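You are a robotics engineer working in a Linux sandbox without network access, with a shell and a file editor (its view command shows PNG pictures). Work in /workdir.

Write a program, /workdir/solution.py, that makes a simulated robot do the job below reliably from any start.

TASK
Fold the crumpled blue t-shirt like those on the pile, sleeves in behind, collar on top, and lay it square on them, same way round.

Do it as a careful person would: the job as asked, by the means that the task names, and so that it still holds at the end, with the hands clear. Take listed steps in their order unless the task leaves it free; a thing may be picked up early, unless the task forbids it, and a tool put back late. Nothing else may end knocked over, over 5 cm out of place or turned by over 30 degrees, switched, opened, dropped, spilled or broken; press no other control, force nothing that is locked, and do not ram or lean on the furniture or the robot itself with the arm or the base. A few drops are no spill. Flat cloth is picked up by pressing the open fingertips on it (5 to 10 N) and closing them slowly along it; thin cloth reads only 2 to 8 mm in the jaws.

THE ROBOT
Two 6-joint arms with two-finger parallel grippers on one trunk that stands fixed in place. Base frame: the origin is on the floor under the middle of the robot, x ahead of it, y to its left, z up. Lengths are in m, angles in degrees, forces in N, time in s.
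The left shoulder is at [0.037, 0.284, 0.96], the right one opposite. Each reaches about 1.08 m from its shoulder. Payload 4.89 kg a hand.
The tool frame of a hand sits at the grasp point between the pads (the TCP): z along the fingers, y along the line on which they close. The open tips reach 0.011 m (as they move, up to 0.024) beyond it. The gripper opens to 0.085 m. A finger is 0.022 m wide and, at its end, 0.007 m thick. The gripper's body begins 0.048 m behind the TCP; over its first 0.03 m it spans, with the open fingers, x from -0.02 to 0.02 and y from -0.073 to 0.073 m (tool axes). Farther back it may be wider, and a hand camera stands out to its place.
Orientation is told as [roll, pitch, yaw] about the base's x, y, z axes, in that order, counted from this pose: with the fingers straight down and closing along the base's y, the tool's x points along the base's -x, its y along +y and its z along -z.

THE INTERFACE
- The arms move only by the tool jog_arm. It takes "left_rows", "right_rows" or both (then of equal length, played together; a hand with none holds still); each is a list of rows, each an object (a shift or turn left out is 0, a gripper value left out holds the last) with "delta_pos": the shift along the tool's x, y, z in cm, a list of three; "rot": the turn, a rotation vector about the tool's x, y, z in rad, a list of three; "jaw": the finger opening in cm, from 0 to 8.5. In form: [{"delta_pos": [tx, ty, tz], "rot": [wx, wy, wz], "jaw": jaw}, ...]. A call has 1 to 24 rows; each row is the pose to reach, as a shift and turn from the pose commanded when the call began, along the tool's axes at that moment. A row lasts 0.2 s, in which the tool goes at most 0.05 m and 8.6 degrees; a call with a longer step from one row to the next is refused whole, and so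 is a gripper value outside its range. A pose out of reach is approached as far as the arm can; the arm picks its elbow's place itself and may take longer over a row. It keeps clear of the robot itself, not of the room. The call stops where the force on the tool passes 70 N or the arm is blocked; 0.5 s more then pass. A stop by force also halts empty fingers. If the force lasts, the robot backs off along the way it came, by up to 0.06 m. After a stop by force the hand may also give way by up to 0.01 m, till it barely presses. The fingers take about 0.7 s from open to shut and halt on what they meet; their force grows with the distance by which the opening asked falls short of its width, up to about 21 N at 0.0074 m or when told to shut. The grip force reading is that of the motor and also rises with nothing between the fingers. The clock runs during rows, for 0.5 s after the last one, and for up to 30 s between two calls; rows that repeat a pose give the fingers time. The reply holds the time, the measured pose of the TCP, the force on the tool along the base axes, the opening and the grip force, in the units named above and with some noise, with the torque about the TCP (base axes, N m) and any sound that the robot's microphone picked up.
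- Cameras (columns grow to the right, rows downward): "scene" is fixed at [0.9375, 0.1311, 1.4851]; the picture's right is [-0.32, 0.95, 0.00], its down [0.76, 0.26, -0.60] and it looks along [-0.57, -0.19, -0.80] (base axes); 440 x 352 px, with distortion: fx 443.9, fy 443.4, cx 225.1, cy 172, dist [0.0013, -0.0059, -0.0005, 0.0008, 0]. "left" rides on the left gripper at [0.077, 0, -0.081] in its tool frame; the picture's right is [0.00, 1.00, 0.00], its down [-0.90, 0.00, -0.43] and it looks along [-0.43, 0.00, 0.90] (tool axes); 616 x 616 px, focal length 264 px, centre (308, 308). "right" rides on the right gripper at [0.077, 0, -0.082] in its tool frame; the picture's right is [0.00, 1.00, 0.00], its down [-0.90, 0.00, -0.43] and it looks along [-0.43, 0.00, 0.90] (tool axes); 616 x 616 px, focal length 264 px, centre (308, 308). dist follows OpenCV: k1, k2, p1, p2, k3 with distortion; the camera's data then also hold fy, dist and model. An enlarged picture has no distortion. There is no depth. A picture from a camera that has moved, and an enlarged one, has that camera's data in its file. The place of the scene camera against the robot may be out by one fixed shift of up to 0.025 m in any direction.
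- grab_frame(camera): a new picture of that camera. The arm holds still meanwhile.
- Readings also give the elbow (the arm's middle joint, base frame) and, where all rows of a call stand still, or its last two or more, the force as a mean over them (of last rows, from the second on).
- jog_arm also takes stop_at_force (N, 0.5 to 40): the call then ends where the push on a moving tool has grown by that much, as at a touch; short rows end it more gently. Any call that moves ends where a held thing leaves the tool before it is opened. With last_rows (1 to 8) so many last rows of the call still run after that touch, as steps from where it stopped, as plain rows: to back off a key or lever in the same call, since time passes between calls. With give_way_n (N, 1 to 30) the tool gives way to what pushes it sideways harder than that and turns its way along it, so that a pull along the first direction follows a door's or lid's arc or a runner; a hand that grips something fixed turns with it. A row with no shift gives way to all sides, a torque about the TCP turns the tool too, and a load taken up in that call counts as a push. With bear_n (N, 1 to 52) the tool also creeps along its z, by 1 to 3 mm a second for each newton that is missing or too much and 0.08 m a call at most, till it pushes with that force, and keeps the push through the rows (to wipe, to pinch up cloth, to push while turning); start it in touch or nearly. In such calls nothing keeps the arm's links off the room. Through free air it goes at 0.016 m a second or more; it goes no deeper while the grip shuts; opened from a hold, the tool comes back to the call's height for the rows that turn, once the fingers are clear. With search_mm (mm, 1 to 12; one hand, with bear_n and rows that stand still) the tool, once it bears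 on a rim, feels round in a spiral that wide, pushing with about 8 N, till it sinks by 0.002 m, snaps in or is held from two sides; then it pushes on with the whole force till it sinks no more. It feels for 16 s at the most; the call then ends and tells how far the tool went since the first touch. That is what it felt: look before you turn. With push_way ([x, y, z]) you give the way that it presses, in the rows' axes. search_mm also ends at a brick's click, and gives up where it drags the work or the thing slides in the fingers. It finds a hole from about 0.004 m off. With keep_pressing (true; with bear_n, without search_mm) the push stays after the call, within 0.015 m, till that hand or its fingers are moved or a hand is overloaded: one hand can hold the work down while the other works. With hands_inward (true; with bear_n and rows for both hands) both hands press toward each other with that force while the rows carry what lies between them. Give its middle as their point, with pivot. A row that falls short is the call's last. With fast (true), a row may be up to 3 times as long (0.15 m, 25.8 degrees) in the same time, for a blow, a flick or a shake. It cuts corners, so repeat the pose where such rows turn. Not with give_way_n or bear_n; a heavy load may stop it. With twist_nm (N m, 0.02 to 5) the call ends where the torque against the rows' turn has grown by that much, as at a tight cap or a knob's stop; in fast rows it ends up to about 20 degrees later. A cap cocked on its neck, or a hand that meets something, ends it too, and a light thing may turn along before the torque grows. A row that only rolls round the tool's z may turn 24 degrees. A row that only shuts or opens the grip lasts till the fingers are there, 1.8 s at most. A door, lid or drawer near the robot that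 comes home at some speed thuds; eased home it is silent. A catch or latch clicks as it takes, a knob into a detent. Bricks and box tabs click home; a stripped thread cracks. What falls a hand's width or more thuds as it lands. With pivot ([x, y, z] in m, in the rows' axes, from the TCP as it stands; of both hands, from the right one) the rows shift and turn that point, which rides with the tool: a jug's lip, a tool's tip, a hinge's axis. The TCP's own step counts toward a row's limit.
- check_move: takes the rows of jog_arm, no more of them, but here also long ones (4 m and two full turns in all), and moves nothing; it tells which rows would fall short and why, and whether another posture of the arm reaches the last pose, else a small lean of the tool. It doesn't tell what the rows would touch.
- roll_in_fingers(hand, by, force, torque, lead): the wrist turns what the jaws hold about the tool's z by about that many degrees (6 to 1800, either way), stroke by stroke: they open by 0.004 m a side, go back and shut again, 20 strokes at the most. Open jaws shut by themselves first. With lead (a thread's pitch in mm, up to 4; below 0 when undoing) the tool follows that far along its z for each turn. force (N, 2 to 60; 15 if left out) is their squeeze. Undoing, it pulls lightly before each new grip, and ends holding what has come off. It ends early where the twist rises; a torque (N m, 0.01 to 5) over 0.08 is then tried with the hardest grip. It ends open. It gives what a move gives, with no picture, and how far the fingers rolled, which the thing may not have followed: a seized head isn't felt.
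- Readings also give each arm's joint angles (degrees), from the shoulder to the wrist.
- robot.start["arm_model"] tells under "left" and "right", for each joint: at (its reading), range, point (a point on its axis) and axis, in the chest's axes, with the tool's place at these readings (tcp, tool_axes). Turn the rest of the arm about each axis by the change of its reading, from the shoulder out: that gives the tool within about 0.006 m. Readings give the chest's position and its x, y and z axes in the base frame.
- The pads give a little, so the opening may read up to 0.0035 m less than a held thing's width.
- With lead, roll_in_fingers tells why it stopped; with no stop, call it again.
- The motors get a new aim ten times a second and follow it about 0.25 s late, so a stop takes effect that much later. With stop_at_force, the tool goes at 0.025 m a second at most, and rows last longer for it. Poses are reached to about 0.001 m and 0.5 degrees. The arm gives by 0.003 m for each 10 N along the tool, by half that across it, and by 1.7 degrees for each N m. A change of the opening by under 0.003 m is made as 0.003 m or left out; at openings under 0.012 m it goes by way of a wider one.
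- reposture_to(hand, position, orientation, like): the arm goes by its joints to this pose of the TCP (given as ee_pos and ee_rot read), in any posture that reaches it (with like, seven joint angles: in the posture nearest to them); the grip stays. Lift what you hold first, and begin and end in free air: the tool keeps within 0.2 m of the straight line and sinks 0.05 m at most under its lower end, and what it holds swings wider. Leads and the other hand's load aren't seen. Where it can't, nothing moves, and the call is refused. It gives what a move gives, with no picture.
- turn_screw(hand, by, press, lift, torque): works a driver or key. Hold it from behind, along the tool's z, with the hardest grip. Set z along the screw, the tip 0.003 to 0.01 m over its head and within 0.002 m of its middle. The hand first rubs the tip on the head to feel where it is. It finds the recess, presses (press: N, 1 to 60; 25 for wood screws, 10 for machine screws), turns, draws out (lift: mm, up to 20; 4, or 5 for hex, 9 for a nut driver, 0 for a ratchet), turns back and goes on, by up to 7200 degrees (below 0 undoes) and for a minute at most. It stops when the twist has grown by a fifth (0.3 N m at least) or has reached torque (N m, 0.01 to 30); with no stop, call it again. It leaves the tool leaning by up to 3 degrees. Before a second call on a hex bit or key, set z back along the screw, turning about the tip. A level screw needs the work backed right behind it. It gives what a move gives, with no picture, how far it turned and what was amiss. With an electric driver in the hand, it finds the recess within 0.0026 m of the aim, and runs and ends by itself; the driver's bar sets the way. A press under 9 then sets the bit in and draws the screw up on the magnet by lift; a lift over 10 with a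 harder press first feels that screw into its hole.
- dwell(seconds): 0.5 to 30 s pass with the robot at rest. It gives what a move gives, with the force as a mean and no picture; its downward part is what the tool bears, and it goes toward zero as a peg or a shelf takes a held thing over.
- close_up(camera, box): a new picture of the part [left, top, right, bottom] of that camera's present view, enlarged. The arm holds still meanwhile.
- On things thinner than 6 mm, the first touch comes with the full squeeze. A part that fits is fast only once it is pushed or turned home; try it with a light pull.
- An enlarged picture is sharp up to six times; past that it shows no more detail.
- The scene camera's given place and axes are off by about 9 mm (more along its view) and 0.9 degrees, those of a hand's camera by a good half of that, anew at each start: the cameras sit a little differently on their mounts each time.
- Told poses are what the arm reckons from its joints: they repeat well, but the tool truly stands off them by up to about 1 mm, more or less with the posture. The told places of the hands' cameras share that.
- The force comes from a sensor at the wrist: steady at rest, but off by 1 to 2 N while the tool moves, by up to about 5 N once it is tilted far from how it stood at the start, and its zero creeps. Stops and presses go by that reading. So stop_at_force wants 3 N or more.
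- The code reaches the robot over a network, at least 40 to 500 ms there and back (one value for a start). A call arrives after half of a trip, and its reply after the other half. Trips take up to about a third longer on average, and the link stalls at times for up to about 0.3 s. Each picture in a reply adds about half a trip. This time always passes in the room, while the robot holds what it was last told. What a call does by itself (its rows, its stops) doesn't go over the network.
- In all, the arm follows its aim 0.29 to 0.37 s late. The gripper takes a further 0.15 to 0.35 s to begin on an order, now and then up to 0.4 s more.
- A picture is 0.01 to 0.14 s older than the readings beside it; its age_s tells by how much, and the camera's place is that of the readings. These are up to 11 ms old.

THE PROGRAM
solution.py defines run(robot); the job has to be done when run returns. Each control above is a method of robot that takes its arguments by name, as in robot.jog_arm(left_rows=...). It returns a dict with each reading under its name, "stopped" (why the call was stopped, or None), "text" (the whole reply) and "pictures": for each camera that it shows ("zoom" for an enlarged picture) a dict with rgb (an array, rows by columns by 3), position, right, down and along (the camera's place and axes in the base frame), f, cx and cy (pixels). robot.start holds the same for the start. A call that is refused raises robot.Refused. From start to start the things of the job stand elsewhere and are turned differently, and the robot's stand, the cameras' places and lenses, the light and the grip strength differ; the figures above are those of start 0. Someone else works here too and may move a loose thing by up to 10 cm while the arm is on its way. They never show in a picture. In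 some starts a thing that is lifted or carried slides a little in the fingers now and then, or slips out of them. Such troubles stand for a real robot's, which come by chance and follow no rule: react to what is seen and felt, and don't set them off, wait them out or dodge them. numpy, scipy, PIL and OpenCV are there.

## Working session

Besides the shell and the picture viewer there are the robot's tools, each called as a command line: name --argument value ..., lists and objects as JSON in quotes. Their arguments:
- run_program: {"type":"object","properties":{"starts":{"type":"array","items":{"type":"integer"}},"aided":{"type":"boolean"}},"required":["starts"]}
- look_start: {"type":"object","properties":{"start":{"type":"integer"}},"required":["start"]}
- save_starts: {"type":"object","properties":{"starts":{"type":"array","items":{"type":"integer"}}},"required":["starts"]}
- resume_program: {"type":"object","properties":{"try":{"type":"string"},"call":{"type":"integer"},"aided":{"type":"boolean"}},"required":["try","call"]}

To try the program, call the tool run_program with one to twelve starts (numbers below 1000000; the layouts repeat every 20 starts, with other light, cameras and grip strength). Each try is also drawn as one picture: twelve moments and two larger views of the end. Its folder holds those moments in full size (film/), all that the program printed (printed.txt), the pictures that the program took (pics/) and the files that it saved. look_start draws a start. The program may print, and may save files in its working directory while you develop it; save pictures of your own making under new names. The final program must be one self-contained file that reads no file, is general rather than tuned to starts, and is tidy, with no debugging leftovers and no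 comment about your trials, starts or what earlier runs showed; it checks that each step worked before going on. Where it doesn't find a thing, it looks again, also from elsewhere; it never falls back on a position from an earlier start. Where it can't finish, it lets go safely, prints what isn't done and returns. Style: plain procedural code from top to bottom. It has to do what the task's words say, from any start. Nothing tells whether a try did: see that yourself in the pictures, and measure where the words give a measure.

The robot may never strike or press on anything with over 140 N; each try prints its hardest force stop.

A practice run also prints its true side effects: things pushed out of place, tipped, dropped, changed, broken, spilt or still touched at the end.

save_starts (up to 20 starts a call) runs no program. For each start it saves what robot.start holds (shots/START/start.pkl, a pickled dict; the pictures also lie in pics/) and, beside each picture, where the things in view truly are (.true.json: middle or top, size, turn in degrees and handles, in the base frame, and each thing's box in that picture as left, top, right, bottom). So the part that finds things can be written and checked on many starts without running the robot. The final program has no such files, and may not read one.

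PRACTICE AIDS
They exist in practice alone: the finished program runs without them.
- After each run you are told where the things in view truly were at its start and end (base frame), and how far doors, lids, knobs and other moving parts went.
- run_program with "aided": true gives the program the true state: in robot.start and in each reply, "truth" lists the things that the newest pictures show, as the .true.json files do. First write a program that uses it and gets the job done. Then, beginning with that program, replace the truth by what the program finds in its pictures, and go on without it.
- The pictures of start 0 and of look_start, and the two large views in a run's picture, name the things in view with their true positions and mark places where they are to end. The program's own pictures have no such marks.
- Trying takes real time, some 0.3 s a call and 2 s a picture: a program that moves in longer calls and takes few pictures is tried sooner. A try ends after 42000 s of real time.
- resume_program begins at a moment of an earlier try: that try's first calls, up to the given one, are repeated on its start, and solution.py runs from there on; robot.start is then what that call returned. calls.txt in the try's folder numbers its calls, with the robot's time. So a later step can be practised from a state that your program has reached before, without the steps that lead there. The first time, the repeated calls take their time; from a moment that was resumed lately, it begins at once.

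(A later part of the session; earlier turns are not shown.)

```bash
cd /workdir && cat src/b_vision.py
```

```text
# ---------------------------------------------------------------- seeing

CORNER, CELL, CELLS = np.array([0.30, -0.30]), 0.002, (470, 600)
GRID = np.stack(np.meshgrid(*[CORNER[k] + CELL * np.arange(CELLS[k]) for k in (0, 1)], indexing='ij'), -1)
CLEAR_ROWS = 342        # rows of a hand camera's picture that the open fingers leave free


def spot(frame, u, v):
    """The place u toward the collar and v to the left of a frame (origin, heading)."""
    origin, angle = frame
    return origin + np.multiply.outer(u, way(angle)) + np.multiply.outer(v, way(angle + 90))


def local(frame, points):
    return (points - frame[0]) @ np.stack([way(frame[1]), way(frame[1] + 90)], 1)


def project(picture, points):
    offset = np.asarray(points, float) - picture['position']
    depth = np.maximum(offset @ picture['along'], 1e-3)
    return np.stack([picture['cx'] + picture['f'] * (offset @ picture['right']) / depth,
                     picture['cy'] + picture['f'] * (offset @ picture['down']) / depth], -1)


def pile_corners(margin=0.0):
    return spot(state['pile'], *(np.array([[-1, -1], [-1, 1], [1, 1], [1, -1]]) * (PILE_HALF + margin)).T)


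def survey(picture, height, without_pile=False):
    """Maps of the level at that height: where there is blue cloth, and where its white print is."""
    rgb = picture['rgb'].astype('f4')
    free = np.zeros(rgb.shape[:2], 'u1')
    free[:CLEAR_ROWS] = 1
    if without_pile:
        prism = [np.append(p, z) for p in pile_corners(0.02) for z in (TOP, PILE_TOP)]
        cv2.fillConvexPoly(free, cv2.convexHull(project(picture, prism).round().astype('i4')), 0)
    pixel = project(picture, np.dstack([GRID, np.full(CELLS, height)])).astype('f4')
    free = cv2.remap(free, pixel[..., 0], pixel[..., 1], cv2.INTER_NEAREST) > 0
    free &= (GRID[..., 1] > -0.2) & (GRID[..., 0] < 1.2)
    sharp = cv2.remap(rgb, pixel[..., 0], pixel[..., 1], cv2.INTER_LINEAR)
    light = np.log(cv2.GaussianBlur(sharp, (0, 0), 1.0) + 4)
    blue = (light[..., 2] - light[..., 1] > 0.06) & (light[..., 2] - light[..., 0] > 0.22) & free
    blue = cv2.morphologyEx(blue.astype('u1'), cv2.MORPH_OPEN, np.ones((2, 2), 'u1')) > 0
    if blue.sum() < 300:
        return blue & False, blue & False
    bright = (sharp[..., 0] > 1.75 * np.median(sharp[blue, 0]) + 10) & (light[..., 2] - light[..., 1] > -0.1)
    bright &= ndimage.binary_fill_holes(ndimage.binary_closing(blue, iterations=8)) & free
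    return ndimage.binary_fill_holes(blue | ndimage.binary_dilation(bright)), bright


def pieces(mask):
    """The connected parts of a map, the largest first."""
    count, labels, stats, _ = cv2.connectedComponentsWithStats(mask.astype('u1'))
    return [labels == 1 + k for k in np.argsort(-stats[1:, 4]) if stats[1 + k, 4] > 300]


def covered(mask, points):
    cell = np.clip(((points - CORNER) / CELL).round().astype(int), 0, np.array(CELLS) - 1)
    return mask[cell[..., 0], cell[..., 1]]


def find_print(white):
    """The frame of the chest print (middle of its line of text, heading to the collar) and how whole it is."""
    points = GRID[white]
    if len(points) < 120:
        return None
    angles = np.arange(-90, 90, 0.5)
    rows = points @ way(angles)
    counts = np.stack([np.histogram(r - r.mean(), np.arange(-0.3, 0.3, 0.002))[0] for r in rows.T]).astype(float)
    bands = ndimage.uniform_filter1d(counts, 9, axis=1)
    near = np.abs(wrap(angles - angles[bands.max(1).argmax()], 180)) < 8
    best = np.argmax((ndimage.gaussian_filter1d(counts, 1, axis=1) ** 2).sum(1) * near)
    angle, level = angles[best], rows[:, best].mean() - 0.299 + 0.002 * bands[best].argmax()
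    text = np.abs(rows[:, best] - level) < 0.016
    if text.all():
        return None
    if np.median(rows[~text, best]) < level:
        angle = wrap(angle + 180)
    uv = local((np.zeros(2), angle), points)
    low, high = np.percentile(uv[text, 1], [0.5, 99.5])
    middle, top = uv[text, 0].mean(), np.percentile(uv[~text, 0], 99)
    emblem = np.median(uv[~text, 1])
    across = (low + high) / 2 if high - low > TEXT_WIDTH - 0.012 else emblem
    return {'frame': (spot((np.zeros(2), angle), middle, across), angle),
            'width': high - low, 'height': top - middle, 'skew': emblem - (low + high) / 2}


def prints(white):
    """The chest prints on a map, the largest first."""
    found = [find_print(white & near) for near in pieces(ndimage.distance_transform_edt(~white) < 17)] if white.any() else []
    return [label for label in found if label]


def fit_outline(mask, shape, frame, reach, turn):
    """Lay the points shape (u, v) on the outline of mask, near frame: the best frame and its mean miss."""
    gaps = np.minimum(np.abs(ndimage.distance_transform_edt(mask) - ndimage.distance_transform_edt(~mask)) * CELL, 0.02)
    for step in (0.005, 0.001):
        offsets = np.stack(np.meshgrid(*[np.arange(-reach, reach + 1e-6, step)] * 2), -1).reshape(-1, 2)
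        tries = [(covered(gaps, spot((frame[0], a), *shape.T) + offsets[:, None]).mean(1), a)
                 for a in frame[1] + np.linspace(-turn, turn, 13)]
        misses, angle = min(tries, key=lambda t: t[0].min())
        frame, reach, turn = (frame[0] + offsets[misses.argmin()], angle), 0.006, turn / 5
    return frame, misses.min()


def polyline(corners, step=0.005):
    corners = np.array(corners, float)
    run_up = np.concatenate([[0], np.cumsum(np.linalg.norm(np.diff(corners, axis=0), axis=1))])
    return np.stack([np.interp(np.arange(0, run_up[-1], step), run_up, corners[:, k]) for k in (0, 1)], 1)


def mirrored(half):
    return half + [(u, -v) for u, v in reversed(half)]


# The shirt in the frame of its print, and the size of a folded one.
TEXT_WIDTH, PRINT_HEIGHT = 0.187, 0.123
NECK, HEM, HALF = 0.275, -0.375, 0.24
MIDDLE, PILE_HALF = 0.089, np.array([0.174, 0.136])
NECKLINE = [(0.243, 0.135), (0.262, 0.086), (0.278, 0.074), (0.263, 0.055), (0.256, 0.02)]
COLLAR = polyline(mirrored(NECKLINE))
SHOULDER = polyline([(0.12, 0.33), (0.213, 0.205)] + NECKLINE + [(u, -v) for u, v in NECKLINE[:0:-1]])
FOLDED = polyline(mirrored([(-0.085, 0), (-0.085, 0.134), (0.228, 0.139)] + [(u - 0.011, v) for u, v in NECKLINE]))


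def edge_along(mask, start, direction, reach=0.6):
    """How far the mask goes on from start in that direction."""
    steps = np.arange(0, reach, 0.001)
    inside = covered(mask, start + steps[:, None] * direction)
    return steps[np.argmin(inside)] if not inside.all() else reach


def tip_toward(points, direction, depth=0.03):
    """Where to pinch the point of the cloth that lies farthest that way, and which way it points."""
    tip = points[np.argmax(points @ direction)]
    near = np.linalg.norm(points - tip, axis=1)
    return points[near < depth].mean(0), heading(tip - points[near < 0.05].mean(0))
```

```bash
cd /workdir && cat src/c_steps.py src/d_exp.py src/z_debug.py build.sh
```

```text
def look(hand):
    picture = state['robot'].grab_frame(camera=hand)['pictures'][hand]
    mark('picture', state.update(n=state['n'] + 1) or state['n'])
    return picture


def view_from(xy, height, lean=0):
    """A picture from the left hand's camera, held over xy."""
    target = np.array([xy[0], xy[1] - 0.077, height])
    rise = place('left') + max(0.0, min(0.1, height - place('left')[2])) * UP
    move({'left': [rise, target]}, speed=0.45, ends={'left': (-90, lean)}, jaw=8.5)
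    return look('left')


def note_pile(frame):
    state['pile'] = frame
    state['pile_box'] = np.append(pile_corners().min(0), TOP), np.append(pile_corners().max(0), PILE_TOP)


def find_pile():
    """Measure the middle and the heading of the pile, from straight above it."""
    guess = state['pile'][0] if 'pile' in state else np.array([0.72, 0.55])
    for offset, height in (((0, 0), 1.22), ((0, 0), 1.4), ((0.1, 0.2), 1.35), ((0, -0.2), 1.35)):
        over = guess + offset
        for _ in range(2):
            cloth, white = survey(view_from(over, height), PILE_TOP)
            fits = [fit_outline(cloth, FOLDED, label['frame'], 0.015, 4) for label in prints(white)]
            mark('pile', [(np.round(spot(f, MIDDLE, 0), 3), round(f[1], 1), round(miss, 4)) for f, miss in fits])
            frames = [(spot(frame, MIDDLE, 0), frame[1]) for frame, miss in fits if miss < 0.009]
            if not frames:
                break
            frame = min(frames, key=lambda f: np.linalg.norm(f[0] - guess))
            if np.abs(frame[0] - over).max() < 0.08:
                return note_pile(frame)
            over, height = frame[0], 1.22
    raise Failed('the pile is not to be found')


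def find_cloth(level=TOP + 0.006):
    """The maps of the shirt and of its print, seen from above the free part of the table."""
    for over, height, lean in (((0.68, 0.24), 1.28, 11), ((0.72, 0.4), 1.45, 0), ((0.72, 0.75), 1.45, 0)):
        cloth, white = survey(view_from(over, height, lean), level, without_pile=True)
        if pieces(cloth):
            return pieces(cloth)[0], white & pieces(cloth)[0]
    raise Failed('the shirt is not to be found')


# ---------------------------------------------------------------- handling cloth

OUTWARD = {'left': (-25, 35), 'right': (55, 45)}      # aims that keep the two arms apart


def at(xy, z):
    return np.append(xy, z)


def pinch_aims(spots):
    """Aims with room for the hands at their spots (hand -> point, heading, yaw wished), leaning little."""
    costs = {}
    for hand, (point, along, yaw) in spots.items():
        other = body(OTHER[hand]) + (9 if OTHER[hand] in spots else 0)
        costs[hand] = crowding(hand, point, other) + (LEANS / 15) ** 2 + (wrap(YAWS - along, 180) / 20) ** 2
        costs[hand] += (wrap(YAWS - aim_of(hand)[0]) / 120) ** 2 if yaw is None else (wrap(YAWS - yaw) / 60) ** 2
    chosen = {hand: cost.argmin() for hand, cost in costs.items()}
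    if len(spots) == 2:
        lefts = np.argsort(costs['left'])[:16]
        pairs = np.array([costs['left'][k] + costs['right'] + sum(
            crowding('right', spots['right'][0] + d * UP, body('left', spots['left'][0] + d * UP, FRAMES[k])) for d in (0, 0.06)) for k in lefts])
        chosen = {'left': lefts[pairs.min(1).argmin()], 'right': pairs.min(0).argmin()}
    bodies = {hand: body(hand, spots[hand][0], FRAMES[chosen[hand]]) if hand in spots else body(hand) for hand in HANDS}
    if any(room(hand, spots[hand][0], FRAMES[[k]], bodies[OTHER[hand]])[0] < 0.005 for hand, k in chosen.items()):
        raise Failed('the cloth lies out of reach')
    return {hand: (YAWS[k], LEANS[k]) for hand, k in chosen.items()}


def ground(xy):
    """The height of the table or the pile at xy."""
    return PILE_TOP if (np.abs(local(state['pile'], xy)) < PILE_HALF + 0.015).all() else TOP


def pinch(spots, opening=3.5, depth=0.0, force=4, lift=0.04):
    """Pinch up the cloth at the spots (hand -> xy, heading that the jaws close across, yaw wished or None)."""
    points = {hand: at(xy, ground(xy)) for hand, (xy, _, _) in spots.items()}
    aims = pinch_aims({hand: (points[hand] + 0.025 * UP, along, yaw) for hand, (_, along, yaw) in spots.items()})
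    frames = {hand: aimed(*aim) for hand, aim in aims.items()}
    touch = {hand: points[hand] - 0.0235 * f[:, 2] + 0.011 * abs(f[2, 0]) * UP for hand, f in frames.items()}
    paths = {hand: [p + (0.07 + depth) * UP, p + (0.012 + depth) * UP] for hand, p in touch.items()}
    if 'right' in spots and place('right')[0] < 0.35:
        for hand, p in touch.items():
            paths[hand].insert(0, (0.42, max(p[1], 0.1), 0.98) if hand == 'right' else (place(hand) + p) / 2 + 0.05 * UP)
    move(paths, speed=0.4, ends=aims, like=aims, jaw=opening)
    for hand in spots:
        play({hand: [(touch[hand] + d * UP, frames[hand]) for d in np.arange(0.008 + depth, -0.0081, -0.004)]}, stop_at_force=force)
        mark('pinch', hand, np.round(points[hand], 3), aims[hand], 'z %.4f' % (place(hand)[2] - touch[hand][2]))
    grip(spots, 0)
    shift({hand: lift * UP for hand in spots}, speed=0.1)
    if not all(holds(hand) for hand in spots):
        raise Failed('the fingers caught no cloth')


def release(*hands):
    grip(hands, 2.5)
    shift({hand: 0.06 * UP - 0.04 * axes(hand)[:, 2] for hand in hands}, speed=0.24)


def stretch(limit):
    """Draw the right hand away from the left until the cloth is taut; the distance between the hands then."""
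    gap = place('left') - place('right')
    move({'right': [place('left') - unit(gap) * limit]}, speed=0.1, stop_at_force=3)
    span = np.linalg.norm(place('left') - place('right'))
    mark('span', round(span, 3), kind('left'), kind('right'))
    return span


def carry(lefts, rights, span, **options):
    """Move the left hand through its points and the right through its (y, z), span nearer to the robot."""
    lefts, rights = np.array(lefts, float), np.array(rights, float)
    x = lefts[:, 0] - np.sqrt(span ** 2 - ((lefts[:, 1:] - rights) ** 2).sum(1))
    move({'left': lefts, 'right': np.c_[x, rights]}, like=OUTWARD, **options)


def set_down(ends, aims):
    """Places of the hands with these aims that bring the held cloth to its ends."""
    return {hand: ends[hand] - 0.015 * aimed(*aims[hand])[:, 2] for hand in ends}


def rest_right():
    move({'right': [(0.29, -0.16, 1.08)]}, speed=0.45, like={'right': (20, 0)})


def park():
    """Bring the right hand round the near edge of the panel."""
    here = place('right')
    if here[0] > 0.43 and here[1] > -0.38:
        shift({'right': [0, -0.38 - here[1], 0]})
    shift({'right': [0.32 - here[0], 0, 0]})
    move({'right': [(0.28, -0.2, 1.1)]}, speed=0.45, ends={'right': (20, 0)})


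# ---------------------------------------------------------------- the pile

WORKPLACE = np.array([0.607, 0.405]), 1.0


def push_pile(axis, distance, turn, stoop):
    """Push the pile with the open left fingers along its length (axis 0) or width (1), turning it on the way."""
    origin, angle = state['pile']
    course = angle + 90 * axis + 180 * (distance < 0)
    aside = np.clip(-0.029 * np.radians(turn) / abs(distance), -0.07, 0.07)
    shares = np.linspace(0, 1, 1 + int(np.ceil(max(abs(distance) / 0.015, abs(turn) / 3))))
    frames = [(origin + s * abs(distance) * way(course + turn / 2), course + s * turn) for s in shares]
    path = np.array([at(spot(f, -PILE_HALF[axis] - 0.013, aside), TOP + 0.02) for f in frames])
    back = at(-0.025 * way(course), 0)
    flips, leans = (g.ravel() for g in np.meshgrid([0, 180], np.arange(-40, 61, 10)))
    leans = np.where(flips, -leans, leans)
    rooms = np.min([room('left', p, aimed(f[1] + flips, leans), body('right')) for p, f in
                    ((path[0] + back, frames[0]), (path[0] + 0.06 * UP, frames[0]), (path[-1], frames[-1]))], 0)
    best = np.argmax(1000 * np.minimum(rooms, 0.015) - (np.where(flips, -leans, leans) - stoop) ** 2 / 400 - abs(wrap(course + flips + 60)) / 200)
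    aim = course + flips[best], leans[best]
    mark('push', axis, round(distance, 3), round(turn, 1), np.round(aim), round(rooms[best], 3))
    if rooms[best] < 0:
        raise Failed('the pile lies out of reach')
    move({'left': [path[0] + back + 0.1 * UP, path[0] + back + 0.06 * UP]}, speed=0.45, ends={'left': aim}, like={'left': aim}, jaw=8.5)
    poses = [(path[0] + back + z * UP, aimed(*aim)) for z in (0.035, 0.012, 0)] + [(path[0] + back / 2, aimed(*aim))]
    poses += [(p, aimed(f[1] + flips[best], leans[best])) for p, f in zip(path, frames)]
    poses += [(path[-1] + k * back + z * UP, poses[-1][1]) for k, z in ((0, 0), (0.6, 0), (1, 0.03), (1, 0.07))]
    play({'left': poses})
    note_pile((frames[-1][0], angle + turn))


def slide_pile(goal, find, stoop, axes_in_turn):
    """Push the pile to the goal frame, looking after each round."""
    for _ in range(3):
        for axis in axes_in_turn:
            error, turn = local(state['pile'], goal[0]), wrap(goal[1] - state['pile'][1])
            if abs(error[axis]) > 0.01:
                push_pile(axis, error[axis], np.clip(turn * abs(error[axis]) / np.abs(error).sum(), *np.array([-120, 120]) * abs(error[axis])), stoop)
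        find()
        if np.abs(local(state['pile'], goal[0])).max() < 0.015:
            return
    raise Failed('the pile does not slide to its place')


# ---------------------------------------------------------------- the job

def take_diagonal(xy, along):
    """Hang the shirt from the left hand's pinch at xy, and take the point that hangs lowest with the right."""
    pinch({'left': (xy, along, -30)}, opening=3)
    move({'left': [(0.6, 0.16, 1.2), (0.52, 0.18, 1.56)], 'right': [place('right'), (0.3, -0.22, 1.12)]}, speed=0.32)
    move({'left': [(0.64, 0.2, 1.41), (0.97, 0.27, 1.02)], 'right': [place('right'), (0.42, 0.1, 1.1)]}, ends={'right': (30, 15)})
    tail = pieces(survey(look('right'), TOP + 0.006, without_pile=True)[0])
    if not tail:
        raise Failed('the end of the hanging shirt is not to be seen')
    pinch({'right': (*tip_toward(GRID[tail[0]], way(205)), 40)})


def lay_diagonal():
    """Stretch the shirt between the hands and draw it onto the table, so that its far shoulder lies free."""
    carry([(0.96, 0.3, 1.08), (0.94, 0.38, 1.2)], [(0.13, 0.95), (0.14, 1.18)], 0.6, speed=0.32)
    span = stretch(0.78) - 0.02
    carry([(0.95, 0.47, 1.3)], [(0.22, 1.28)], span)
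    carry([(0.96, 0.2, 1.12), (0.975, -0.09, 0.85)], [(0.02, 1.1), (-0.14, 0.93)], span, speed=0.3)
    release('left')


def take_shoulder(v):
    cloth = find_cloth()[0]
    points = GRID[cloth]
    frame, miss = fit_outline(cloth, SHOULDER, (np.array([0.59, -0.08]), 45.0), 0.09, 18)
    mark('shoulder', np.round(frame[0], 3), round(frame[1], 1), round(miss, 4))
    if v % 2:
        xy = tip_toward(points[points[:, 0] > 0.425], way(frame[1] + 95), 0.04)[0]
    else:
        edge = spot(frame, 0.213, 0.205)
        edge = points[np.linalg.norm(points - edge - 0.03 * way(frame[1] + 30), axis=1).argmin()]
        xy = points[np.linalg.norm(points - edge, axis=1) < 0.04].mean(0)
    pinch({'left': (xy, 0, 0)})


def lay_side(v):
    """Hang the shirt by one side and draw it onto the table."""
    carry([(0.8, 0.25, 1.15)], [(0.1, 1.15)], 0.44, speed=0.32)
    span = stretch(0.66) - 0.012
    far = 0.33 + span * (0.985 if v % 2 else 1)
    if v % 2:
        carry([(far + 0.05, 0.38, 1.39), (far + 0.09, 0.54, 1.39)], [(0.2, 1.27), (0.35, 1.25)], span, speed=0.3)
        carry([(far + 0.03, 0.25, 1.12), (far, -0.12, 0.78)], [(0.2, 1.04), (-0.025, 0.78)], span)
    else:
        carry([(far + 0.02, 0.38, 1.33), (far + 0.06, 0.54, 1.33)], [(0.2, 1.29), (0.35, 1.25)], span, speed=0.3)
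        carry([(far + 0.02, 0.25, 1.05), (far, 0.0, 0.78)], [(0.19, 1.02), (-0.025, 0.78)], span)
    release(*HANDS)
    rest_right()


def find_front(over, level):
    """The map of the cloth and the frame of the shirt's print, seen from above."""
    cloth, white = survey(view_from(over, level + 0.5), level)
    labels = [label for label in prints(white) if label['width'] > 0.12]
    if not labels:
        raise Failed('the print does not show')
    label = labels[0]
    collar, miss = fit_outline(cloth, COLLAR, label['frame'], 0.03, 12)
    mark('front', np.round(label['frame'][0], 3), label['frame'][1], {k: round(label[k], 3) for k in ('width', 'height', 'skew')},
         'collar', np.round(local(label['frame'], collar[0]), 3), round(collar[1], 1), round(miss, 4))
    if abs(label['frame'][1]) > 30:
        raise Failed('the shirt lies askew')
    return cloth, label['frame']


CROSS, FOLD, FAR = -0.088, 0.122, 0.165


def fold_hem(cloth, frame):
    """Lift the shirt by its cross fold and lay it on the pile, over its own lower part."""
    right = min(0.21, edge_along(cloth, spot(frame, CROSS, 0), way(frame[1] - 90)) - 0.02)
    pinch({'left': (spot(frame, CROSS, 0.19), frame[1] + 90, -90), 'right': (spot(frame, CROSS, -right), frame[1] + 90, 70)}, depth=0.006)
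    sides, pile = {'left': 0.195, 'right': -right}, state['pile']
    near = -PILE_HALF[0] + 0.003
    like = {'left': (-90, 0), 'right': (70, 30)}
    move({hand: [at(0.6 * place(hand)[:2] + 0.4 * spot(pile, near + 0.3, v), 1.0), at(spot(pile, near + 0.3, v), PILE_TOP + 0.4),
                 at(spot(pile, near + 0.38, v), PILE_TOP + 0.385)] for hand, v in sides.items()}, like=like)
    look('scene')
    aims = pinch_aims({hand: (at(spot(pile, near, v), PILE_TOP + 0.03), pile[1] + 90, like[hand][0]) for hand, v in sides.items()})
    ends = set_down({hand: at(spot(pile, near, v), PILE_TOP + 0.012) for hand, v in sides.items()}, aims)
    move({hand: [ends[hand] + at(0.04 * way(pile[1]), 0.02), ends[hand]] for hand in HANDS}, speed=0.18, ends=aims, like=like)
    release(*HANDS)
    rest_right()


def fold_side(side, v):
    """Lift one fold line of the shirt on the pile until the sleeve hangs free, and lay it down over the sleeve."""
    pile = state['pile']
    cloth, frame = find_front(pile[0], PILE_TOP + 0.01)
    far = FAR + (0, 0.015, -0.015)[v // 2 % 3]
    stations = {'left': far, 'right': max(CROSS + 0.022, local(frame, spot(pile, -PILE_HALF[0] + 0.022, side * FOLD))[0])}
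    across = 90 if v < 6 else 0
    yaws = {'left': -90 if across else -20, 'right': 80 if across else 30}
    pinch({hand: (spot(frame, u, side * (FOLD - (0 if across else 0.004))), frame[1] + across, yaws[hand]) for hand, u in stations.items()},
          opening=3, depth=0.014, force=5, lift=0.03)
    like = {hand: aim_of(hand) for hand in HANDS}
    along = {hand: u - CROSS - PILE_HALF[0] - 0.005 for hand, u in stations.items()}
    move({hand: [at(spot(pile, u, side * 0.03), PILE_TOP + 0.19), at(spot(pile, u, -side * 0.09), PILE_TOP + 0.25)] for hand, u in along.items()},
         speed=0.18, like=like)
    look('left')
    aims = pinch_aims({hand: (at(spot(pile, u, side * FOLD), PILE_TOP + 0.04), pile[1] + across, like[hand][0]) for hand, u in along.items()})
    ends = set_down({hand: at(spot(pile, u, side * (FOLD + 0.004)), PILE_TOP + 0.022) for hand, u in along.items()}, aims)
    move({hand: [ends[hand] + at(-0.04 * side * way(pile[1] + 90), 0.035), ends[hand]] for hand in HANDS}, speed=0.15, ends=aims, like=like)
    release(*HANDS)
    rest_right()


def find_stack():
    frame = find_front(state['pile'][0], PILE_TOP + 0.02)[1]
    note_pile((spot(frame, MIDDLE, 0), frame[1]))


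def run(robot):
    state.update(robot=robot, reading=robot.start, n=0)
    xs = [0.5912, 0.5376, 0.5919, 0.6207, 0.5693, 0.5316, 0.6429, 0.533, 0.5365, 0.5884, 0.5279, 0.5452]
    v = int(np.argmin(np.abs(np.array(xs) - place('left')[0])))
    park()
    find_pile()
    home = state['pile']
    slide_pile(WORKPLACE, find_pile, 0, (1, 0))
    take_diagonal(*tip_toward(GRID[find_cloth()[0]], way(100)))
    lay_diagonal()
    take_shoulder(v)
    lay_side(v)
    fold_hem(*find_front((0.72, 0.22), TOP + 0.008))
    fold_side(-1, v)
    fold_side(1, v)
    find_stack()
    state['robot'].close_up(camera='left', box=[128, 0, 488, 360])
    slide_pile(home, find_stack, 45, (1, 0))

import time, os
T0 = time.time()


def log(*a):
    with open('log.txt', 'a') as f:
        print(*a, file=f)


def truth():
    for t in state['reading'].get('truth', []) or []:
        if 'own_corners' in t:
            return t


def trace(name, r):
    state['n'] = state.get('n', 0) + 1
    if 'left_ee_pos' not in r:
        return
    t = truth()
    log(f"#{state['n']} t={r['time_s']} w={time.time()-T0:.0f}", *[f"{h[0]}:{r[h+'_ee_pos']} a({aim_of(h)[0]:.0f},{aim_of(h)[1]:.0f}) F{r[h+'_force']} w{1000*r[h+'_gripper_width']:.1f} g{r[h+'_gripper_force']}" for h in HANDS],
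        '\n     T %s n%s open %s' % (t['own_corners'], t['neck'], t['lies_open']) if t else '')
    for k in r:
        if not k.startswith('stopped') and k not in ('text', 'time_s', 'truth', 'pictures', 'arm_model') and not k.startswith(('left_', 'right_', 'chest', 'left joints', 'right joints')):
            log('  !!', k, r[k])
    if r['stopped'] and 'as much as was asked' not in r['stopped']:
        log('  !! stopped:', r['stopped'])


def mark(*a):
    log('==', ' '.join(map(str, a)).replace('np.float64', '').replace('array', ''))


_run = run


def run(robot):
    try:
        _run(robot)
    except Exception as e:
        import traceback
        log(traceback.format_exc())
        print('ERR', repr(e)[:100])


def kind(hand):
    t = truth()
    if t:
        d = np.linalg.norm(np.array(t['own_corners']) - place(hand), axis=1)
        return f'{hand[0]}{d.argmin()}:{d.min():.3f}'
cd /workdir; cat src/a_motion.py src/b_vision.py src/c_steps.py ${1:-src/d_exp.py} src/z_debug.py > solution.py
```

```bash
cd /workdir && sed -n '/the job/,$p' src/c_steps_008.py; echo ------; cat t1.py; echo -----; cat mock.py; echo ----; cat pv.py mont.py tl.py; nproc
```

```text
# ---------------------------------------------------------------- the job

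def take_diagonal(xy, along):
    """Hang the shirt from the left hand's pinch at xy, and take the point that hangs lowest with the right."""
    pinch({'left': (xy, along, -30)}, opening=3)
    move({'left': [(0.6, 0.16, 1.2), (0.52, 0.18, 1.56)], 'right': [place('right'), (0.3, -0.22, 1.12)]}, speed=0.32)
    move({'left': [(0.64, 0.23, 1.41), (0.95, 0.35, 1.02)], 'right': [place('right'), (0.42, 0.1, 1.1)]}, ends={'right': (30, 15)})
    tail = pieces(survey(look('right'), TOP + 0.006, without_pile=True)[0])
    if not tail:
        raise Failed('the end of the hanging shirt is not to be seen')
    pinch({'right': (*tip_toward(GRID[tail[0]], way(205)), 40)})


def lay_diagonal():
    """Stretch the shirt between the hands and draw it onto the table, so that its far shoulder lies free."""
    carry([(0.95, 0.36, 1.08), (0.94, 0.38, 1.2)], [(0.16, 0.95), (0.14, 1.18)], 0.6, speed=0.32)
    span = stretch(0.78) - 0.02
    carry([(0.94, 0.47, 1.27)], [(0.22, 1.25)], span)
    carry([(0.95, 0.2, 1.1), (0.97, -0.09, 0.85)], [(0.02, 1.08), (-0.14, 0.93)], span, speed=0.3)
    release('left')


def take_shoulder():
    points = GRID[find_cloth()[0]]
    distance = np.linalg.norm(np.c_[points, np.full(len(points), TOP)] - place('right'), axis=1)
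    ring = points[np.abs(distance - 0.572) < 0.005]
    if not len(ring):
        raise Failed('the shirt is not spread far enough')
    edge = ring[np.argmax(ring[:, 1])]
    xy = points[np.linalg.norm(points - edge, axis=1) < 0.04].mean(0)
    pinch({'left': (xy, 0, 0)})


def lay_side(v):
    """Hang the shirt by one side and draw it onto the table."""
    carry([(0.88, 0.3, 1.15)], [(0.1, 1.15)], 0.52, speed=0.32)
    span = stretch(0.66) - 0.012
    carry([(0.92, 0.35, 1.29), (0.96, 0.47, 1.31)], [(0.15, 1.27), (0.34, 1.24)], span, speed=0.3)
    sag = 0.05 * (v % 2)
    carry([(0.96, 0.15, 1.02 + sag), (0.965, -0.11, 0.78)], [(0.08, 0.99 + sag), (-0.135, 0.78)], span, speed=0.24 if v % 4 < 2 else 0.42)
    release(*HANDS)
    rest_right()


def find_flat():
    cloth, white = find_cloth()
    if not prints(white):
        raise Failed('the print does not show')
    label = prints(white)[0]
    collar, miss = fit_outline(cloth, COLLAR, label['frame'], 0.05, 12)
    mark('flat', np.round(label['frame'][0], 3), label['frame'][1], {k: round(label[k], 3) for k in ('width', 'height', 'skew')},
         'collar', np.round(local(label['frame'], collar[0]), 3), round(collar[1], 1), round(miss, 4))
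    if abs(label['frame'][1]) > 30:
        raise Failed('the shirt lies askew')
    return cloth, label['frame'], collar


def fold_sides(cloth, frame, collar, v):
    """Lift the shirt by its left fold line and lay it down over its right side, both sleeves behind."""
    start = spot(collar, 0.17, WIDTH / 2)
    shoulder = start + (edge_along(cloth, start, way(collar[1]), 0.1) - 0.02) * way(collar[1])
    back = way(frame[1] + 180)
    reach = min(edge_along(cloth, shoulder + 0.3 * back, back) + 0.3 - 0.035, (shoulder[0] - TABLE[0][0] - 0.02) / -back[0])
    pinch({'right': (shoulder + reach * back, frame[1] + 15, 30)}, lift=0.03)
    move({'right': [place('right')]}, ends={'right': OUTWARD['right']})
    pinch({'left': (shoulder, frame[1], -10)})
    fold = pile_corners()[:, 1].min() - 0.03 - WIDTH
    span = stretch(reach + 0.06) - 0.008
    track = [(0.12, 0.92), (0.11, 1.15), (min(fold + 0.15, 0.2), 1.25)]
    carry([(0.98, *p) for p in track], track, span, speed=0.24)
    turn = TOP + WIDTH + (0.014, 0.0, 0.028)[v % 3]
    look('scene')
    track = [(fold - 0.07, turn), (fold + 0.02, turn), (fold + WIDTH, TOP + 0.032)]
    carry([(0.98, *p) for p in track], track, span, speed=0.16)
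    release(*HANDS)
    rest_right()


def take_cross(shirt):
    angle = shirt['frame'][1]
    ends = {hand: side_of(shirt, -0.087, side, 0.02) for hand, side in zip(HANDS, (1, -1))}
    pinch({hand: (xy, angle + 90, -90) for hand, xy in ends.items()}, depth=0.008, force=5)
    return np.linalg.norm(ends['left'] - ends['right']) / 2


def tuck_hem(shirt):
    """Lift the strip by its cross fold and lay it down over its hem."""
    half = take_cross(shirt)
    y = (place('left')[1] + place('right')[1]) / 2
    for track in [(0.73, 1.0), (0.77, TOP + 0.335)], [(0.43, TOP + 0.04)]:
        move({hand: [(x, y + side * half, z) for x, z in track] for hand, side in zip(HANDS, (1, -1))}, speed=0.18,
             like={hand: (-90, 0) for hand in HANDS})
        look('right')
    release(*HANDS)
    rest_right()


def steady(hand, points, others):
    """The one aim that leaves the most room all along the points, and that room."""
    rooms = np.min([room(hand, p, FRAMES, o) for p, o in zip(points, others)], 0)
    best = np.argmax(np.minimum(rooms, 0.025) - 0.0005 * turning(-90, 0)[:, 0])
    return (YAWS[best], LEANS[best]), rooms[best]


SWING = [[(0.412, 1.202), (0.552, 1.166), (0.678, 1.094), (0.639, 1.213), (0.662, 1.07), (0.672, 0.979), (0.632, 0.903), (0.602, 0.877), (0.52, 0.82)],
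         [(0.487, 1.17), (0.355, 1.197), (0.457, 1.246), (0.567, 1.158), (0.691, 1.15), (0.624, 1.159), (0.664, 1.02), (0.623, 0.883), (0.57, 0.84), (0.52, 0.82)]]


def swing_on(shirt, v):
    half = take_cross(shirt)
    find = np.array(SWING[v // 2 % 2])
    for push in np.arange(0.06, -0.2, -0.01):
        u = find[:, 0] - 0.51 + CROSS + push * np.minimum(1, np.arange(len(find))[::-1] / 3)
        tracks = {hand: np.c_[spot(state['pile'], u, side * half), find[:, 1]] for hand, side in zip(HANDS, (1, -1))}
        aim, space = steady('right', tracks['right'], [body('left', p, aimed(-90, 0)) + [0, 0.05, 0] for p in tracks['left']])
        if space > 0.015:
            break
    aims = {'right': aim, 'left': steady('left', tracks['left'], [body('right', p, aimed(*aim)) for p in tracks['right']])[0]}
    mark('swing', round(push, 2), aims)
    move({hand: [(0.68, place(hand)[1], 1.0), (0.66, place(hand)[1] + 0.03, 1.2), tracks[hand][0] + 0.01 * UP] for hand in HANDS}, ends=aims, like=aims)
    call('dwell', seconds=1.0)
    look('left')
    play({hand: [(p, aimed(*aims[hand])) for p in tracks[hand]] for hand in HANDS}, fast=True)
    release(*HANDS)
    rest_right()


def slide_on(shirt, walk):
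    angle, pile = shirt['frame'][1], state['pile']
    near = shirt['end'] + 0.02
    pinch({'left': (side_of(shirt, 0.19, 1, 0.012), angle, 0),
           'right': (side_of(shirt, near + 0.01, 1, 0.022) - 0.01 * way(angle), angle + 90, -100)}, depth=0.02, force=6)
    span = np.linalg.norm(place('left') - place('right'))
    goal = spot(pile, CROSS + 0.02, WIDTH / 2 - 0.015)
    short = max(0.0, goal[1] + 0.42 - np.sqrt(1.05 ** 2 - (goal[0] - 0.06) ** 2))
    right = goal - short * way(pile[1] + 90)
    left = right + span * way(pile[1] + (np.degrees(np.arcsin(min(short / span, 0.5))) if walk else 0))
    z = PILE_TOP + 0.065
    paths = {hand: [at(0.8 * place(hand)[:2] + 0.2 * end, z), at(0.2 * place(hand)[:2] + 0.8 * end, z), at(end, z - 0.02)]
             for hand, end in zip(HANDS, (left, right))}
    move(paths, speed=0.12, like={'left': aim_of('left'), 'right': (-100, -20)})
    release(*HANDS)
    rest_right()
    view_from(spot(pile, 0.09, -0.05), 1.2)
    xy = right + 0.005 * way(pile[1]) if walk else right + 0.16 * way(pile[1]) + 0.003 * way(pile[1] + 90)
    pinch({'left': (xy, pile[1], 0)}, level=PILE_TOP, depth=0.02, force=6, lift=0.02)
    shift({'left': at(short * way(pile[1] + 90), 0)}, speed=0.08)
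    release('left')
------
import mock, numpy as np, sys, inspect
W=(230,230,240)
def dry(case,home,verbose):
    m=mock.load()
    def poly(fr,pts): return m.spot(fr,*np.array(pts,float).T)
    def label(fr,z): return [(poly(fr,[(-.01,-.093),(-.01,.093),(.01,.093),(.01,-.093)]),z,W),(poly(fr,[(.025,-.012),(.025,.012),(.123,.025),(.123,-.025)]),z,W)]
    top=[(0,.24),(-.01,.285),(.13,.35),(.215,.205)]+m.NECKLINE
    def scene(s):
        names=[f.function for f in inspect.stack()]
        p=m.state.get('pile',home); pf=(m.spot(p,-0.089,0),p[1]); base=[(m.spot(pf,*m.FOLDED.T),0.779,mock.BLUE)]; out=base+label(pf,0.779)
        def tri(tip,d):
            tip=np.array(tip); d=m.way(d); e=np.array([-d[1],d[0]]); return [([tip,tip+0.2*d+0.1*e,tip+0.2*d-0.1*e],0.745,mock.BLUE)]
        if 'find_stack' in names: return out
        if 'find_pile' in names: return out
        if 'take_diagonal' in names: return tri((0.56,0.04),25)+out
        if 'take_shoulder' in names: return [([(0.40,-0.18),(0.91,-0.18),(0.9,-0.08),(0.845,0.03),(0.856,0.05),(0.79,0.09),(0.75,0.163),(0.73,0.16),(0.6,0.195),(0.44,0.226),(0.41,0.08)],0.745,mock.BLUE)]+out
        if 'fold_side' in names: return base+[(poly(pf,m.mirrored([(-.088,0),(-.088,.24)]+top)),0.789,mock.BLUE)]+label(pf,0.789)
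        if 'find_front' in names:
            fr=(np.array([0.715,0.2]),0.); return out+[(poly(fr,m.mirrored([(-.31,0),(-.31,.24)]+top)),0.746,mock.BLUE)]+label(fr,0.746)
        return tri((0.69,0.06),270)+out
    r=mock.Mock(case,scene,verbose=verbose)
    m.run(r); print('case',case,'think %.0f t %.0f'%(r.think,r.t)); 
    L=open('log.txt').read()
    print(''.join(l for l in open('log.txt') if not l.startswith('#') and 'picture' not in l and (verbose or 'Traceback' in L or 'tight' in l)),end='')
if __name__=='__main__':
    piles=[(np.array([0.7,0.515]),-3.),(np.array([0.69,0.6]),14.),(np.array([0.69,0.55]),3.)]
    for k,c in enumerate(map(int,sys.argv[2:])): dry(c,piles[c%3],k<int(sys.argv[1]))
-----
"""Kinematic stand-in for the robot: checks row limits, reach and clearances, draws flat polygons."""
import numpy as np, cv2, pickle, sys, os, importlib.util, time
from scipy.spatial.transform import Rotation as Rot
import kin
def aimof(f):
    y=np.arctan2(f[1,1],f[0,1])-np.pi/2
    return '(%d,%d)'%(round((np.degrees(y)+180)%360-180),round(np.degrees(np.arctan2(f[0,2]*np.cos(y)+f[1,2]*np.sin(y),-f[2,2]))))
class Refused(Exception): pass
class Mock:
    Refused=Refused
    def __init__(s,i=0,scene=None,verbose=True):
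        s.start=pickle.load(open(f'/workdir/shots/{i}/start.pkl','rb'))
        s.p={h:np.array(s.start[h+'_ee_pos']) for h in ('left','right')}
        s.R={h:kin.rpy(*s.start[h+'_ee_rot']) for h in s.p}
        s.w={h:0.085 for h in s.p}; s.t=0; s.n=0; s.scene=scene; s.verbose=verbose; s.truth=None; s.j={}; s.cpu=time.process_time(); s.think=0
    def reply(s,stopped=None):
        r={'stopped':stopped,'text':'','time_s':round(s.t,1),'pictures':{}}
        for h in s.p:
            r[h+'_ee_pos']=s.p[h].round(4).tolist()
            r[h+'_ee_rot']=Rot.from_matrix(s.R[h]@kin.DOWN).as_euler('xyz',degrees=True).round(1).tolist()
            r[h+'_force']=[0,0,0]; r[h+'_gripper_width']=s.w[h]; r[h+'_gripper_force']=20
        if s.truth: r['truth']=s.truth(s)
        s.cpu=time.process_time()
        return r
    def jog_arm(s,left_rows=None,right_rows=None,fast=False,stop_at_force=None,**kw):
        s.think+=time.process_time()-s.cpu
        s.n+=1; rows={h:r for h,r in (('left',left_rows),('right',right_rows)) if r}
        n={len(r) for r in rows.values()}; assert len(n)==1; n=n.pop(); assert 1<=n<=24
        if stop_at_force==3: n=int(n*0.55+0.5)
        p0,R0=dict(s.p),dict(s.R); worst={}; k=3 if fast else 1
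        def w(name,v,i):
            if name not in worst or v<worst[name][0]: worst[name]=(v,i)
        for i in range(n):
            for h,r in rows.items():
                p=p0[h]+R0[h]@np.array(r[i].get('delta_pos',[0,0,0]))/100; R=R0[h]@Rot.from_rotvec(r[i].get('rot',[0,0,0])).as_matrix()
                if np.linalg.norm(p-s.p[h])>0.05*k or np.degrees(Rot.from_matrix(R@s.R[h].T).magnitude())>8.6*k: raise Refused(f'row {i} too far')
                s.p[h],s.R[h]=p,R
                if 'jaw' in r[i]: assert 0<=r[i]['jaw']<=8.5; s.w[h]=max(0.003,r[i]['jaw']/100)
            K={h:kin.ik(h,s.p[h],s.R[h]) for h in s.p}
            for h in rows:
                q=K[h]
                if q is None: w(h+' inner',-1,i); continue
                w(h+' reach',0.816-q['L']+0.012,i)
                if 'caps' not in q: continue
                w(h+' panel',kin.panel(q),i); w(h+' table',kin.table(q)+0.01,i)
                w(h+' stand',kin.boxdist(q['caps'][2:6],np.array([-0.2,-0.6,0]),np.array([0.17,0.6,0.8]))-0.02,i)
                w(h+' sing',(q['sing']-0.2)/4,i); w(h+' j7',(175-abs(q['j'][6]))/300,i); w(h+' j4',(164-q['j'][3])/300,i)
                if h in s.j: w(h+' jump',(45*k-abs(q['j']-s.j[h]).max())/300,i)
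                s.j[h]=q['j']
            if all(q and 'caps' in q for q in K.values()): w('arms',kin.armdist(K['left'],K['right'])-0.01,i)
        s.t+=0.2*n+0.9+(1.2 if n==1 else 0)+(0.8 if stop_at_force else 0)
        bad={a:(round(float(v),3),i) for a,(v,i) in worst.items() if v<0.014}
        if s.verbose or bad: print(s.n,'t=%.0f'%s.t,n,*[f'{h[0]}{s.p[h].round(2)}{aimof(s.R[h])}' for h in rows],'BAD '+str(bad) if bad else '')
        return s.reply('as much as was asked' if stop_at_force else None)
    def dwell(s,seconds): s.n+=1; s.t+=seconds; return s.reply()
    def picture(s,camera,box=None):
        s.n+=1; s.t+=0.4
        if camera=='scene': return {'pictures':{'scene':s.start['pictures']['scene']},'text':'','stopped':None}
        R=s.R[camera]; pic={'position':s.p[camera]+R@[0.077,0,-0.081],'right':R@[0,1,0],'down':R@[-0.9025,0,-0.4307],'along':R@[-0.4307,0,0.9025],'f':263.7,'cx':308.,'cy':308.}
        if box is not None:
            z=616/max(box[2]-box[0],box[3]-box[1]); pic.update(f=263.7*z,cx=(308-box[0])*z,cy=(308-box[1])*z)
        u,v=np.meshgrid(np.arange(616),np.arange(616))
        d=pic['along']+((u-pic['cx'])/pic['f'])[...,None]*pic['right']+((v-pic['cy'])/pic['f'])[...,None]*pic['down']
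        im=np.zeros((616,616,3),'u1'); im[:]=(150,145,130)
        def paint(poly,z,col):
            t=(z-pic['position'][2])/d[...,2]; P=pic['position'][:2]+d[...,:2]*t[...,None]
            m=np.zeros((1400,1600),'u1'); cv2.fillPoly(m,[((np.array(poly)[:,::-1]+[0.4,0])*1000).astype('i4')],1)
            k=cv2.remap(m,((P[...,1]+0.4)*1000).astype('f4'),(P[...,0]*1000).astype('f4'),cv2.INTER_NEAREST)
            im[(k>0)&(t>0)]=col
        paint([(0.41,-0.2),(1.21,-0.2),(1.21,1),(0.41,1)],0.74,(90,120,97))
        for item in s.scene(s): paint(*item)
        pic['rgb']=im; s.cpu=time.process_time()
        return {'pictures':{'zoom' if box is not None else camera:pic},'text':'','stopped':None}
    def grab_frame(s,camera): return s.picture(camera)
    def close_up(s,camera,box): return s.picture(camera,box)
    def check_move(s,**kw): return {'text':''}
BLUE=(60,78,105)
def load(path='/workdir/solution.py'):
    os.makedirs('/tmp/mock',exist_ok=True); os.chdir('/tmp/mock')
    if os.path.exists('log.txt'): os.remove('log.txt')
    spec=importlib.util.spec_from_file_location('sol',path); m=importlib.util.module_from_spec(spec); spec.loader.exec_module(m); return m
----
"""python3 pv.py out cols height z y0 y1 files... : plan views with a y range"""
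import sys, plan, mont
a=sys.argv
mont.mont([plan.view(f,float(a[4]),0.33,1.13,float(a[5]),float(a[6])) for f in a[7:]],a[1],int(a[2]),int(a[3]))
import sys,cv2,numpy as np,glob
def mont(files,out,cols=4,h=400,rot=False,label=True):
    ims=[]
    for f in files:
        m=cv2.imread(f) if isinstance(f,str) else f
        if rot: m=m[::-1,::-1].copy()
        m=cv2.resize(m,(int(m.shape[1]*h/m.shape[0]),h),interpolation=cv2.INTER_AREA)
        if label and isinstance(f,str): cv2.putText(m,f.replace('runs/','').replace('pics/','').replace('start','s')[:-4],(3,14),0,0.45,(0,255,255),1)
        ims.append(m)
    w=max(m.shape[1] for m in ims)
    ims=[cv2.copyMakeBorder(m,0,0,0,w-m.shape[1],0) for m in ims]
    while len(ims)%cols: ims.append(np.zeros_like(ims[0]))
    cv2.imwrite(out,np.vstack([np.hstack(ims[i:i+cols]) for i in range(0,len(ims),cols)]),[cv2.IMWRITE_JPEG_QUALITY,88])
if __name__=='__main__':
    mont(sys.argv[4:],sys.argv[1],int(sys.argv[2]),abs(int(sys.argv[3])),int(sys.argv[3])<0)
"""python3 tl.py run first last : compact trace"""
import sys,re,numpy as np
L=open(f'runs/{sys.argv[1]}/log.txt').read().split('\n'); a,b=int(sys.argv[2]),int(sys.argv[3]); last=None
f=lambda v:' '.join('%4d'%round(1000*x) for x in v)
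for i,l in enumerate(L):
    m=re.match(r'#(\d+) t=([\d.]+).* l:(\[.*?\]) a(\(.*?\)).*w([\d.]+) g.* r:(\[.*?\]) a(\(.*?\)).*w([\d.]+) g',l)
    if m and a<=int(m[1])<=b:
        t=re.match(r'\s+T (\[\[.*\]\]) n(\[.*?\])',L[i+1]); s=' | '.join(map(f,eval(t[1])+[eval(t[2])])) if t else ''
        if t and last is not None and np.abs(np.array(eval(t[1]))-last).max()<0.006: continue
        if t: last=np.array(eval(t[1]))
        print(m[1],'L',f(eval(m[3])),'R',f(eval(m[6])),'||',s)
2
```

```bash
cd /workdir && ls runs | tr '\n' ' '; echo; ls runs/008_start4/pics runs/008_start4/film; grep '==' runs/008_start4/log.txt | head -60
```

```text
002_start1 003_start0 004_start0 004_start1 004_start2 004_start3 005_start3 006_start4 006_start5 006_start6 006_start7 006_start8 006_start9 007_start0 007_start1 007_start10 007_start11 007_start2 007_start3 007_start4 007_start5 007_start6 007_start7 007_start8 007_start9 008_start0 008_start1 008_start10 008_start11 008_start2 008_start3 008_start4 008_start5 008_start6 008_start7 008_start8 008_start9 009_start0 009_start1 009_start2 009_start3 010_start0 010_start1 010_start10 010_start11 010_start2 010_start3 010_start4 010_start5 010_start6 010_start7 010_start8 010_start9 
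runs/008_start4/film:
00_0s.png
01_18s.png
02_30s.png
03_53s.png
04_67s.png
05_87s.png
06_100s.png
07_112s.png
08_126s.png
09_152s.png
10_174s.png
11_199s.png

runs/008_start4/pics:
000_left.json
000_left.png
000_right.json
000_right.png
000_scene.json
000_scene.png
005_left.json
005_left.png
007_left.json
007_left.png
017_right.json
017_right.png
033_left.json
033_left.png
051_left.json
051_left.png
067_scene.json
067_scene.png
076_left.json
076_left.png
084_right.json
084_right.png
087_right.json
087_right.png
093_left.json
093_left.png
106_left.json
106_left.png
117_left.json
117_left.png
118_zoom.json
118_zoom.png
== picture 4
== pile [(([0.609, 0.55 ]), (-2.5), (0.0084))]
== picture 6
== pinch left [0.705 0.065] ((-80.0), (0.0)) z 0.0026
== picture 13
== pinch right [0.564 0.028] ((-20.0), (30.0)) z 0.0011
== span 0.779 l3:0.035 r1:0.029
== picture 25
== pinch left [0.633 0.171] ((0.0), (0.0)) z 0.0019
== span 0.624 l2:0.195 r1:0.028
== picture 38
== flat [0.799 0.043] -4.5 {'width': (0.135), 'height': (0.121), 'skew': (-0.02)} collar [-0.005 -0.03 ] -2.9 0.0022
== pinch right [0.442 0.191] ((10.0), (0.0)) z 0.0025
== pinch left [1.022 0.145] ((-10.0), (30.0)) z 0.0018
== span 0.607 l2:0.183 r0:0.071
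== picture 50
== picture 57
== strip [0.752 0.224] -4.7 end -0.347 collar 0.003 0.033 0.0025 widths [326 302 308 318 318 326 323 332 334 338 354 350]
== pinch left [0.68  0.368] ((-90.0), (0.0)) z 0.0032
== pinch right [0.657 0.085] ((-60.0), (30.0)) z 0.0035
== picture 64
== picture 66
== picture 71
== strip [0.499 0.225] -12.0 end -0.093 collar 0.006 -0.078 0.0081 widths [303 327 341 349 350 368 377 386 392 392 394 386]
== pinch left [0.728 0.358] ((-10.0), (0.0)) z 0.0021
== pinch right [0.455 0.372] ((-100.0), (-10.0)) z 0.0043
== picture 82
== pinch left [0.535 0.515] ((0.0), (0.0)) z 0.0043
== picture 91
```

```bash
cd /workdir && for s in 0 1 2 3 4 5 6 7 8 9 10 11; do n=$(grep -B1 '== flat' runs/008_start$s/log.txt | head -1); echo $s $n $(grep '== flat' runs/008_start$s/log.txt | head -1 | cut -c1-60); done; ls v | tail -30; cat plan.py
```

```text
0
1
2
3
4 == picture 38 == flat [0.799 0.043] -4.5 {'width': (0.135), 'height': (0.1
5 == picture 38 == flat [0.757 0.03 ] 4.0 {'width': (0.181), 'height': (0.12
6 == picture 39 == flat [0.721 0.026] 2.5 {'width': (0.176), 'height': (0.11
7
8
9
10
11
a.jpg
b.jpg
f0.66.png
f0.69.png
f0.70.png
r1.jpg
r2.jpg
starts0.jpg
starts1.jpg
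starts2.jpg
starts3.jpg
"""python3 plan.py out cols height z files... : plan views (robot's view: +x up, +y left)"""
import sys, util, cv2, numpy as np, mont
def view(f,z=0.745,x0=0.33,x1=1.17,y0=-0.24,y1=0.56,s=0.0015):
    im=util.rect(util.loadpic(f),z,x0,x1,y0,y1,s)[::-1,::-1,::-1].copy()
    for x in np.arange(0.3,1.3,0.1):
        for y in np.arange(-0.2,1.0,0.1):
            cv2.circle(im,(int((y1-y)/s),int((x1-x)/s)),1,(0,255,255),-1)
        cv2.putText(im,'%.1f'%x,(2,int((x1-x)/s)+4),0,0.4,(0,255,255),1)
    for y in np.arange(-0.2,1.0,0.2): cv2.putText(im,'%.1f'%y,(int((y1-y)/s)-10,im.shape[0]-4),0,0.4,(0,255,255),1)
    cv2.putText(im,f.replace('runs/','').replace('pics/','').replace('start','s')[:-4],(30,18),0,0.6,(0,0,255),2)
    return im
if __name__=='__main__':
    mont.mont([view(f,float(sys.argv[4])) for f in sys.argv[5:]],sys.argv[1],int(sys.argv[2]),int(sys.argv[3]))
```

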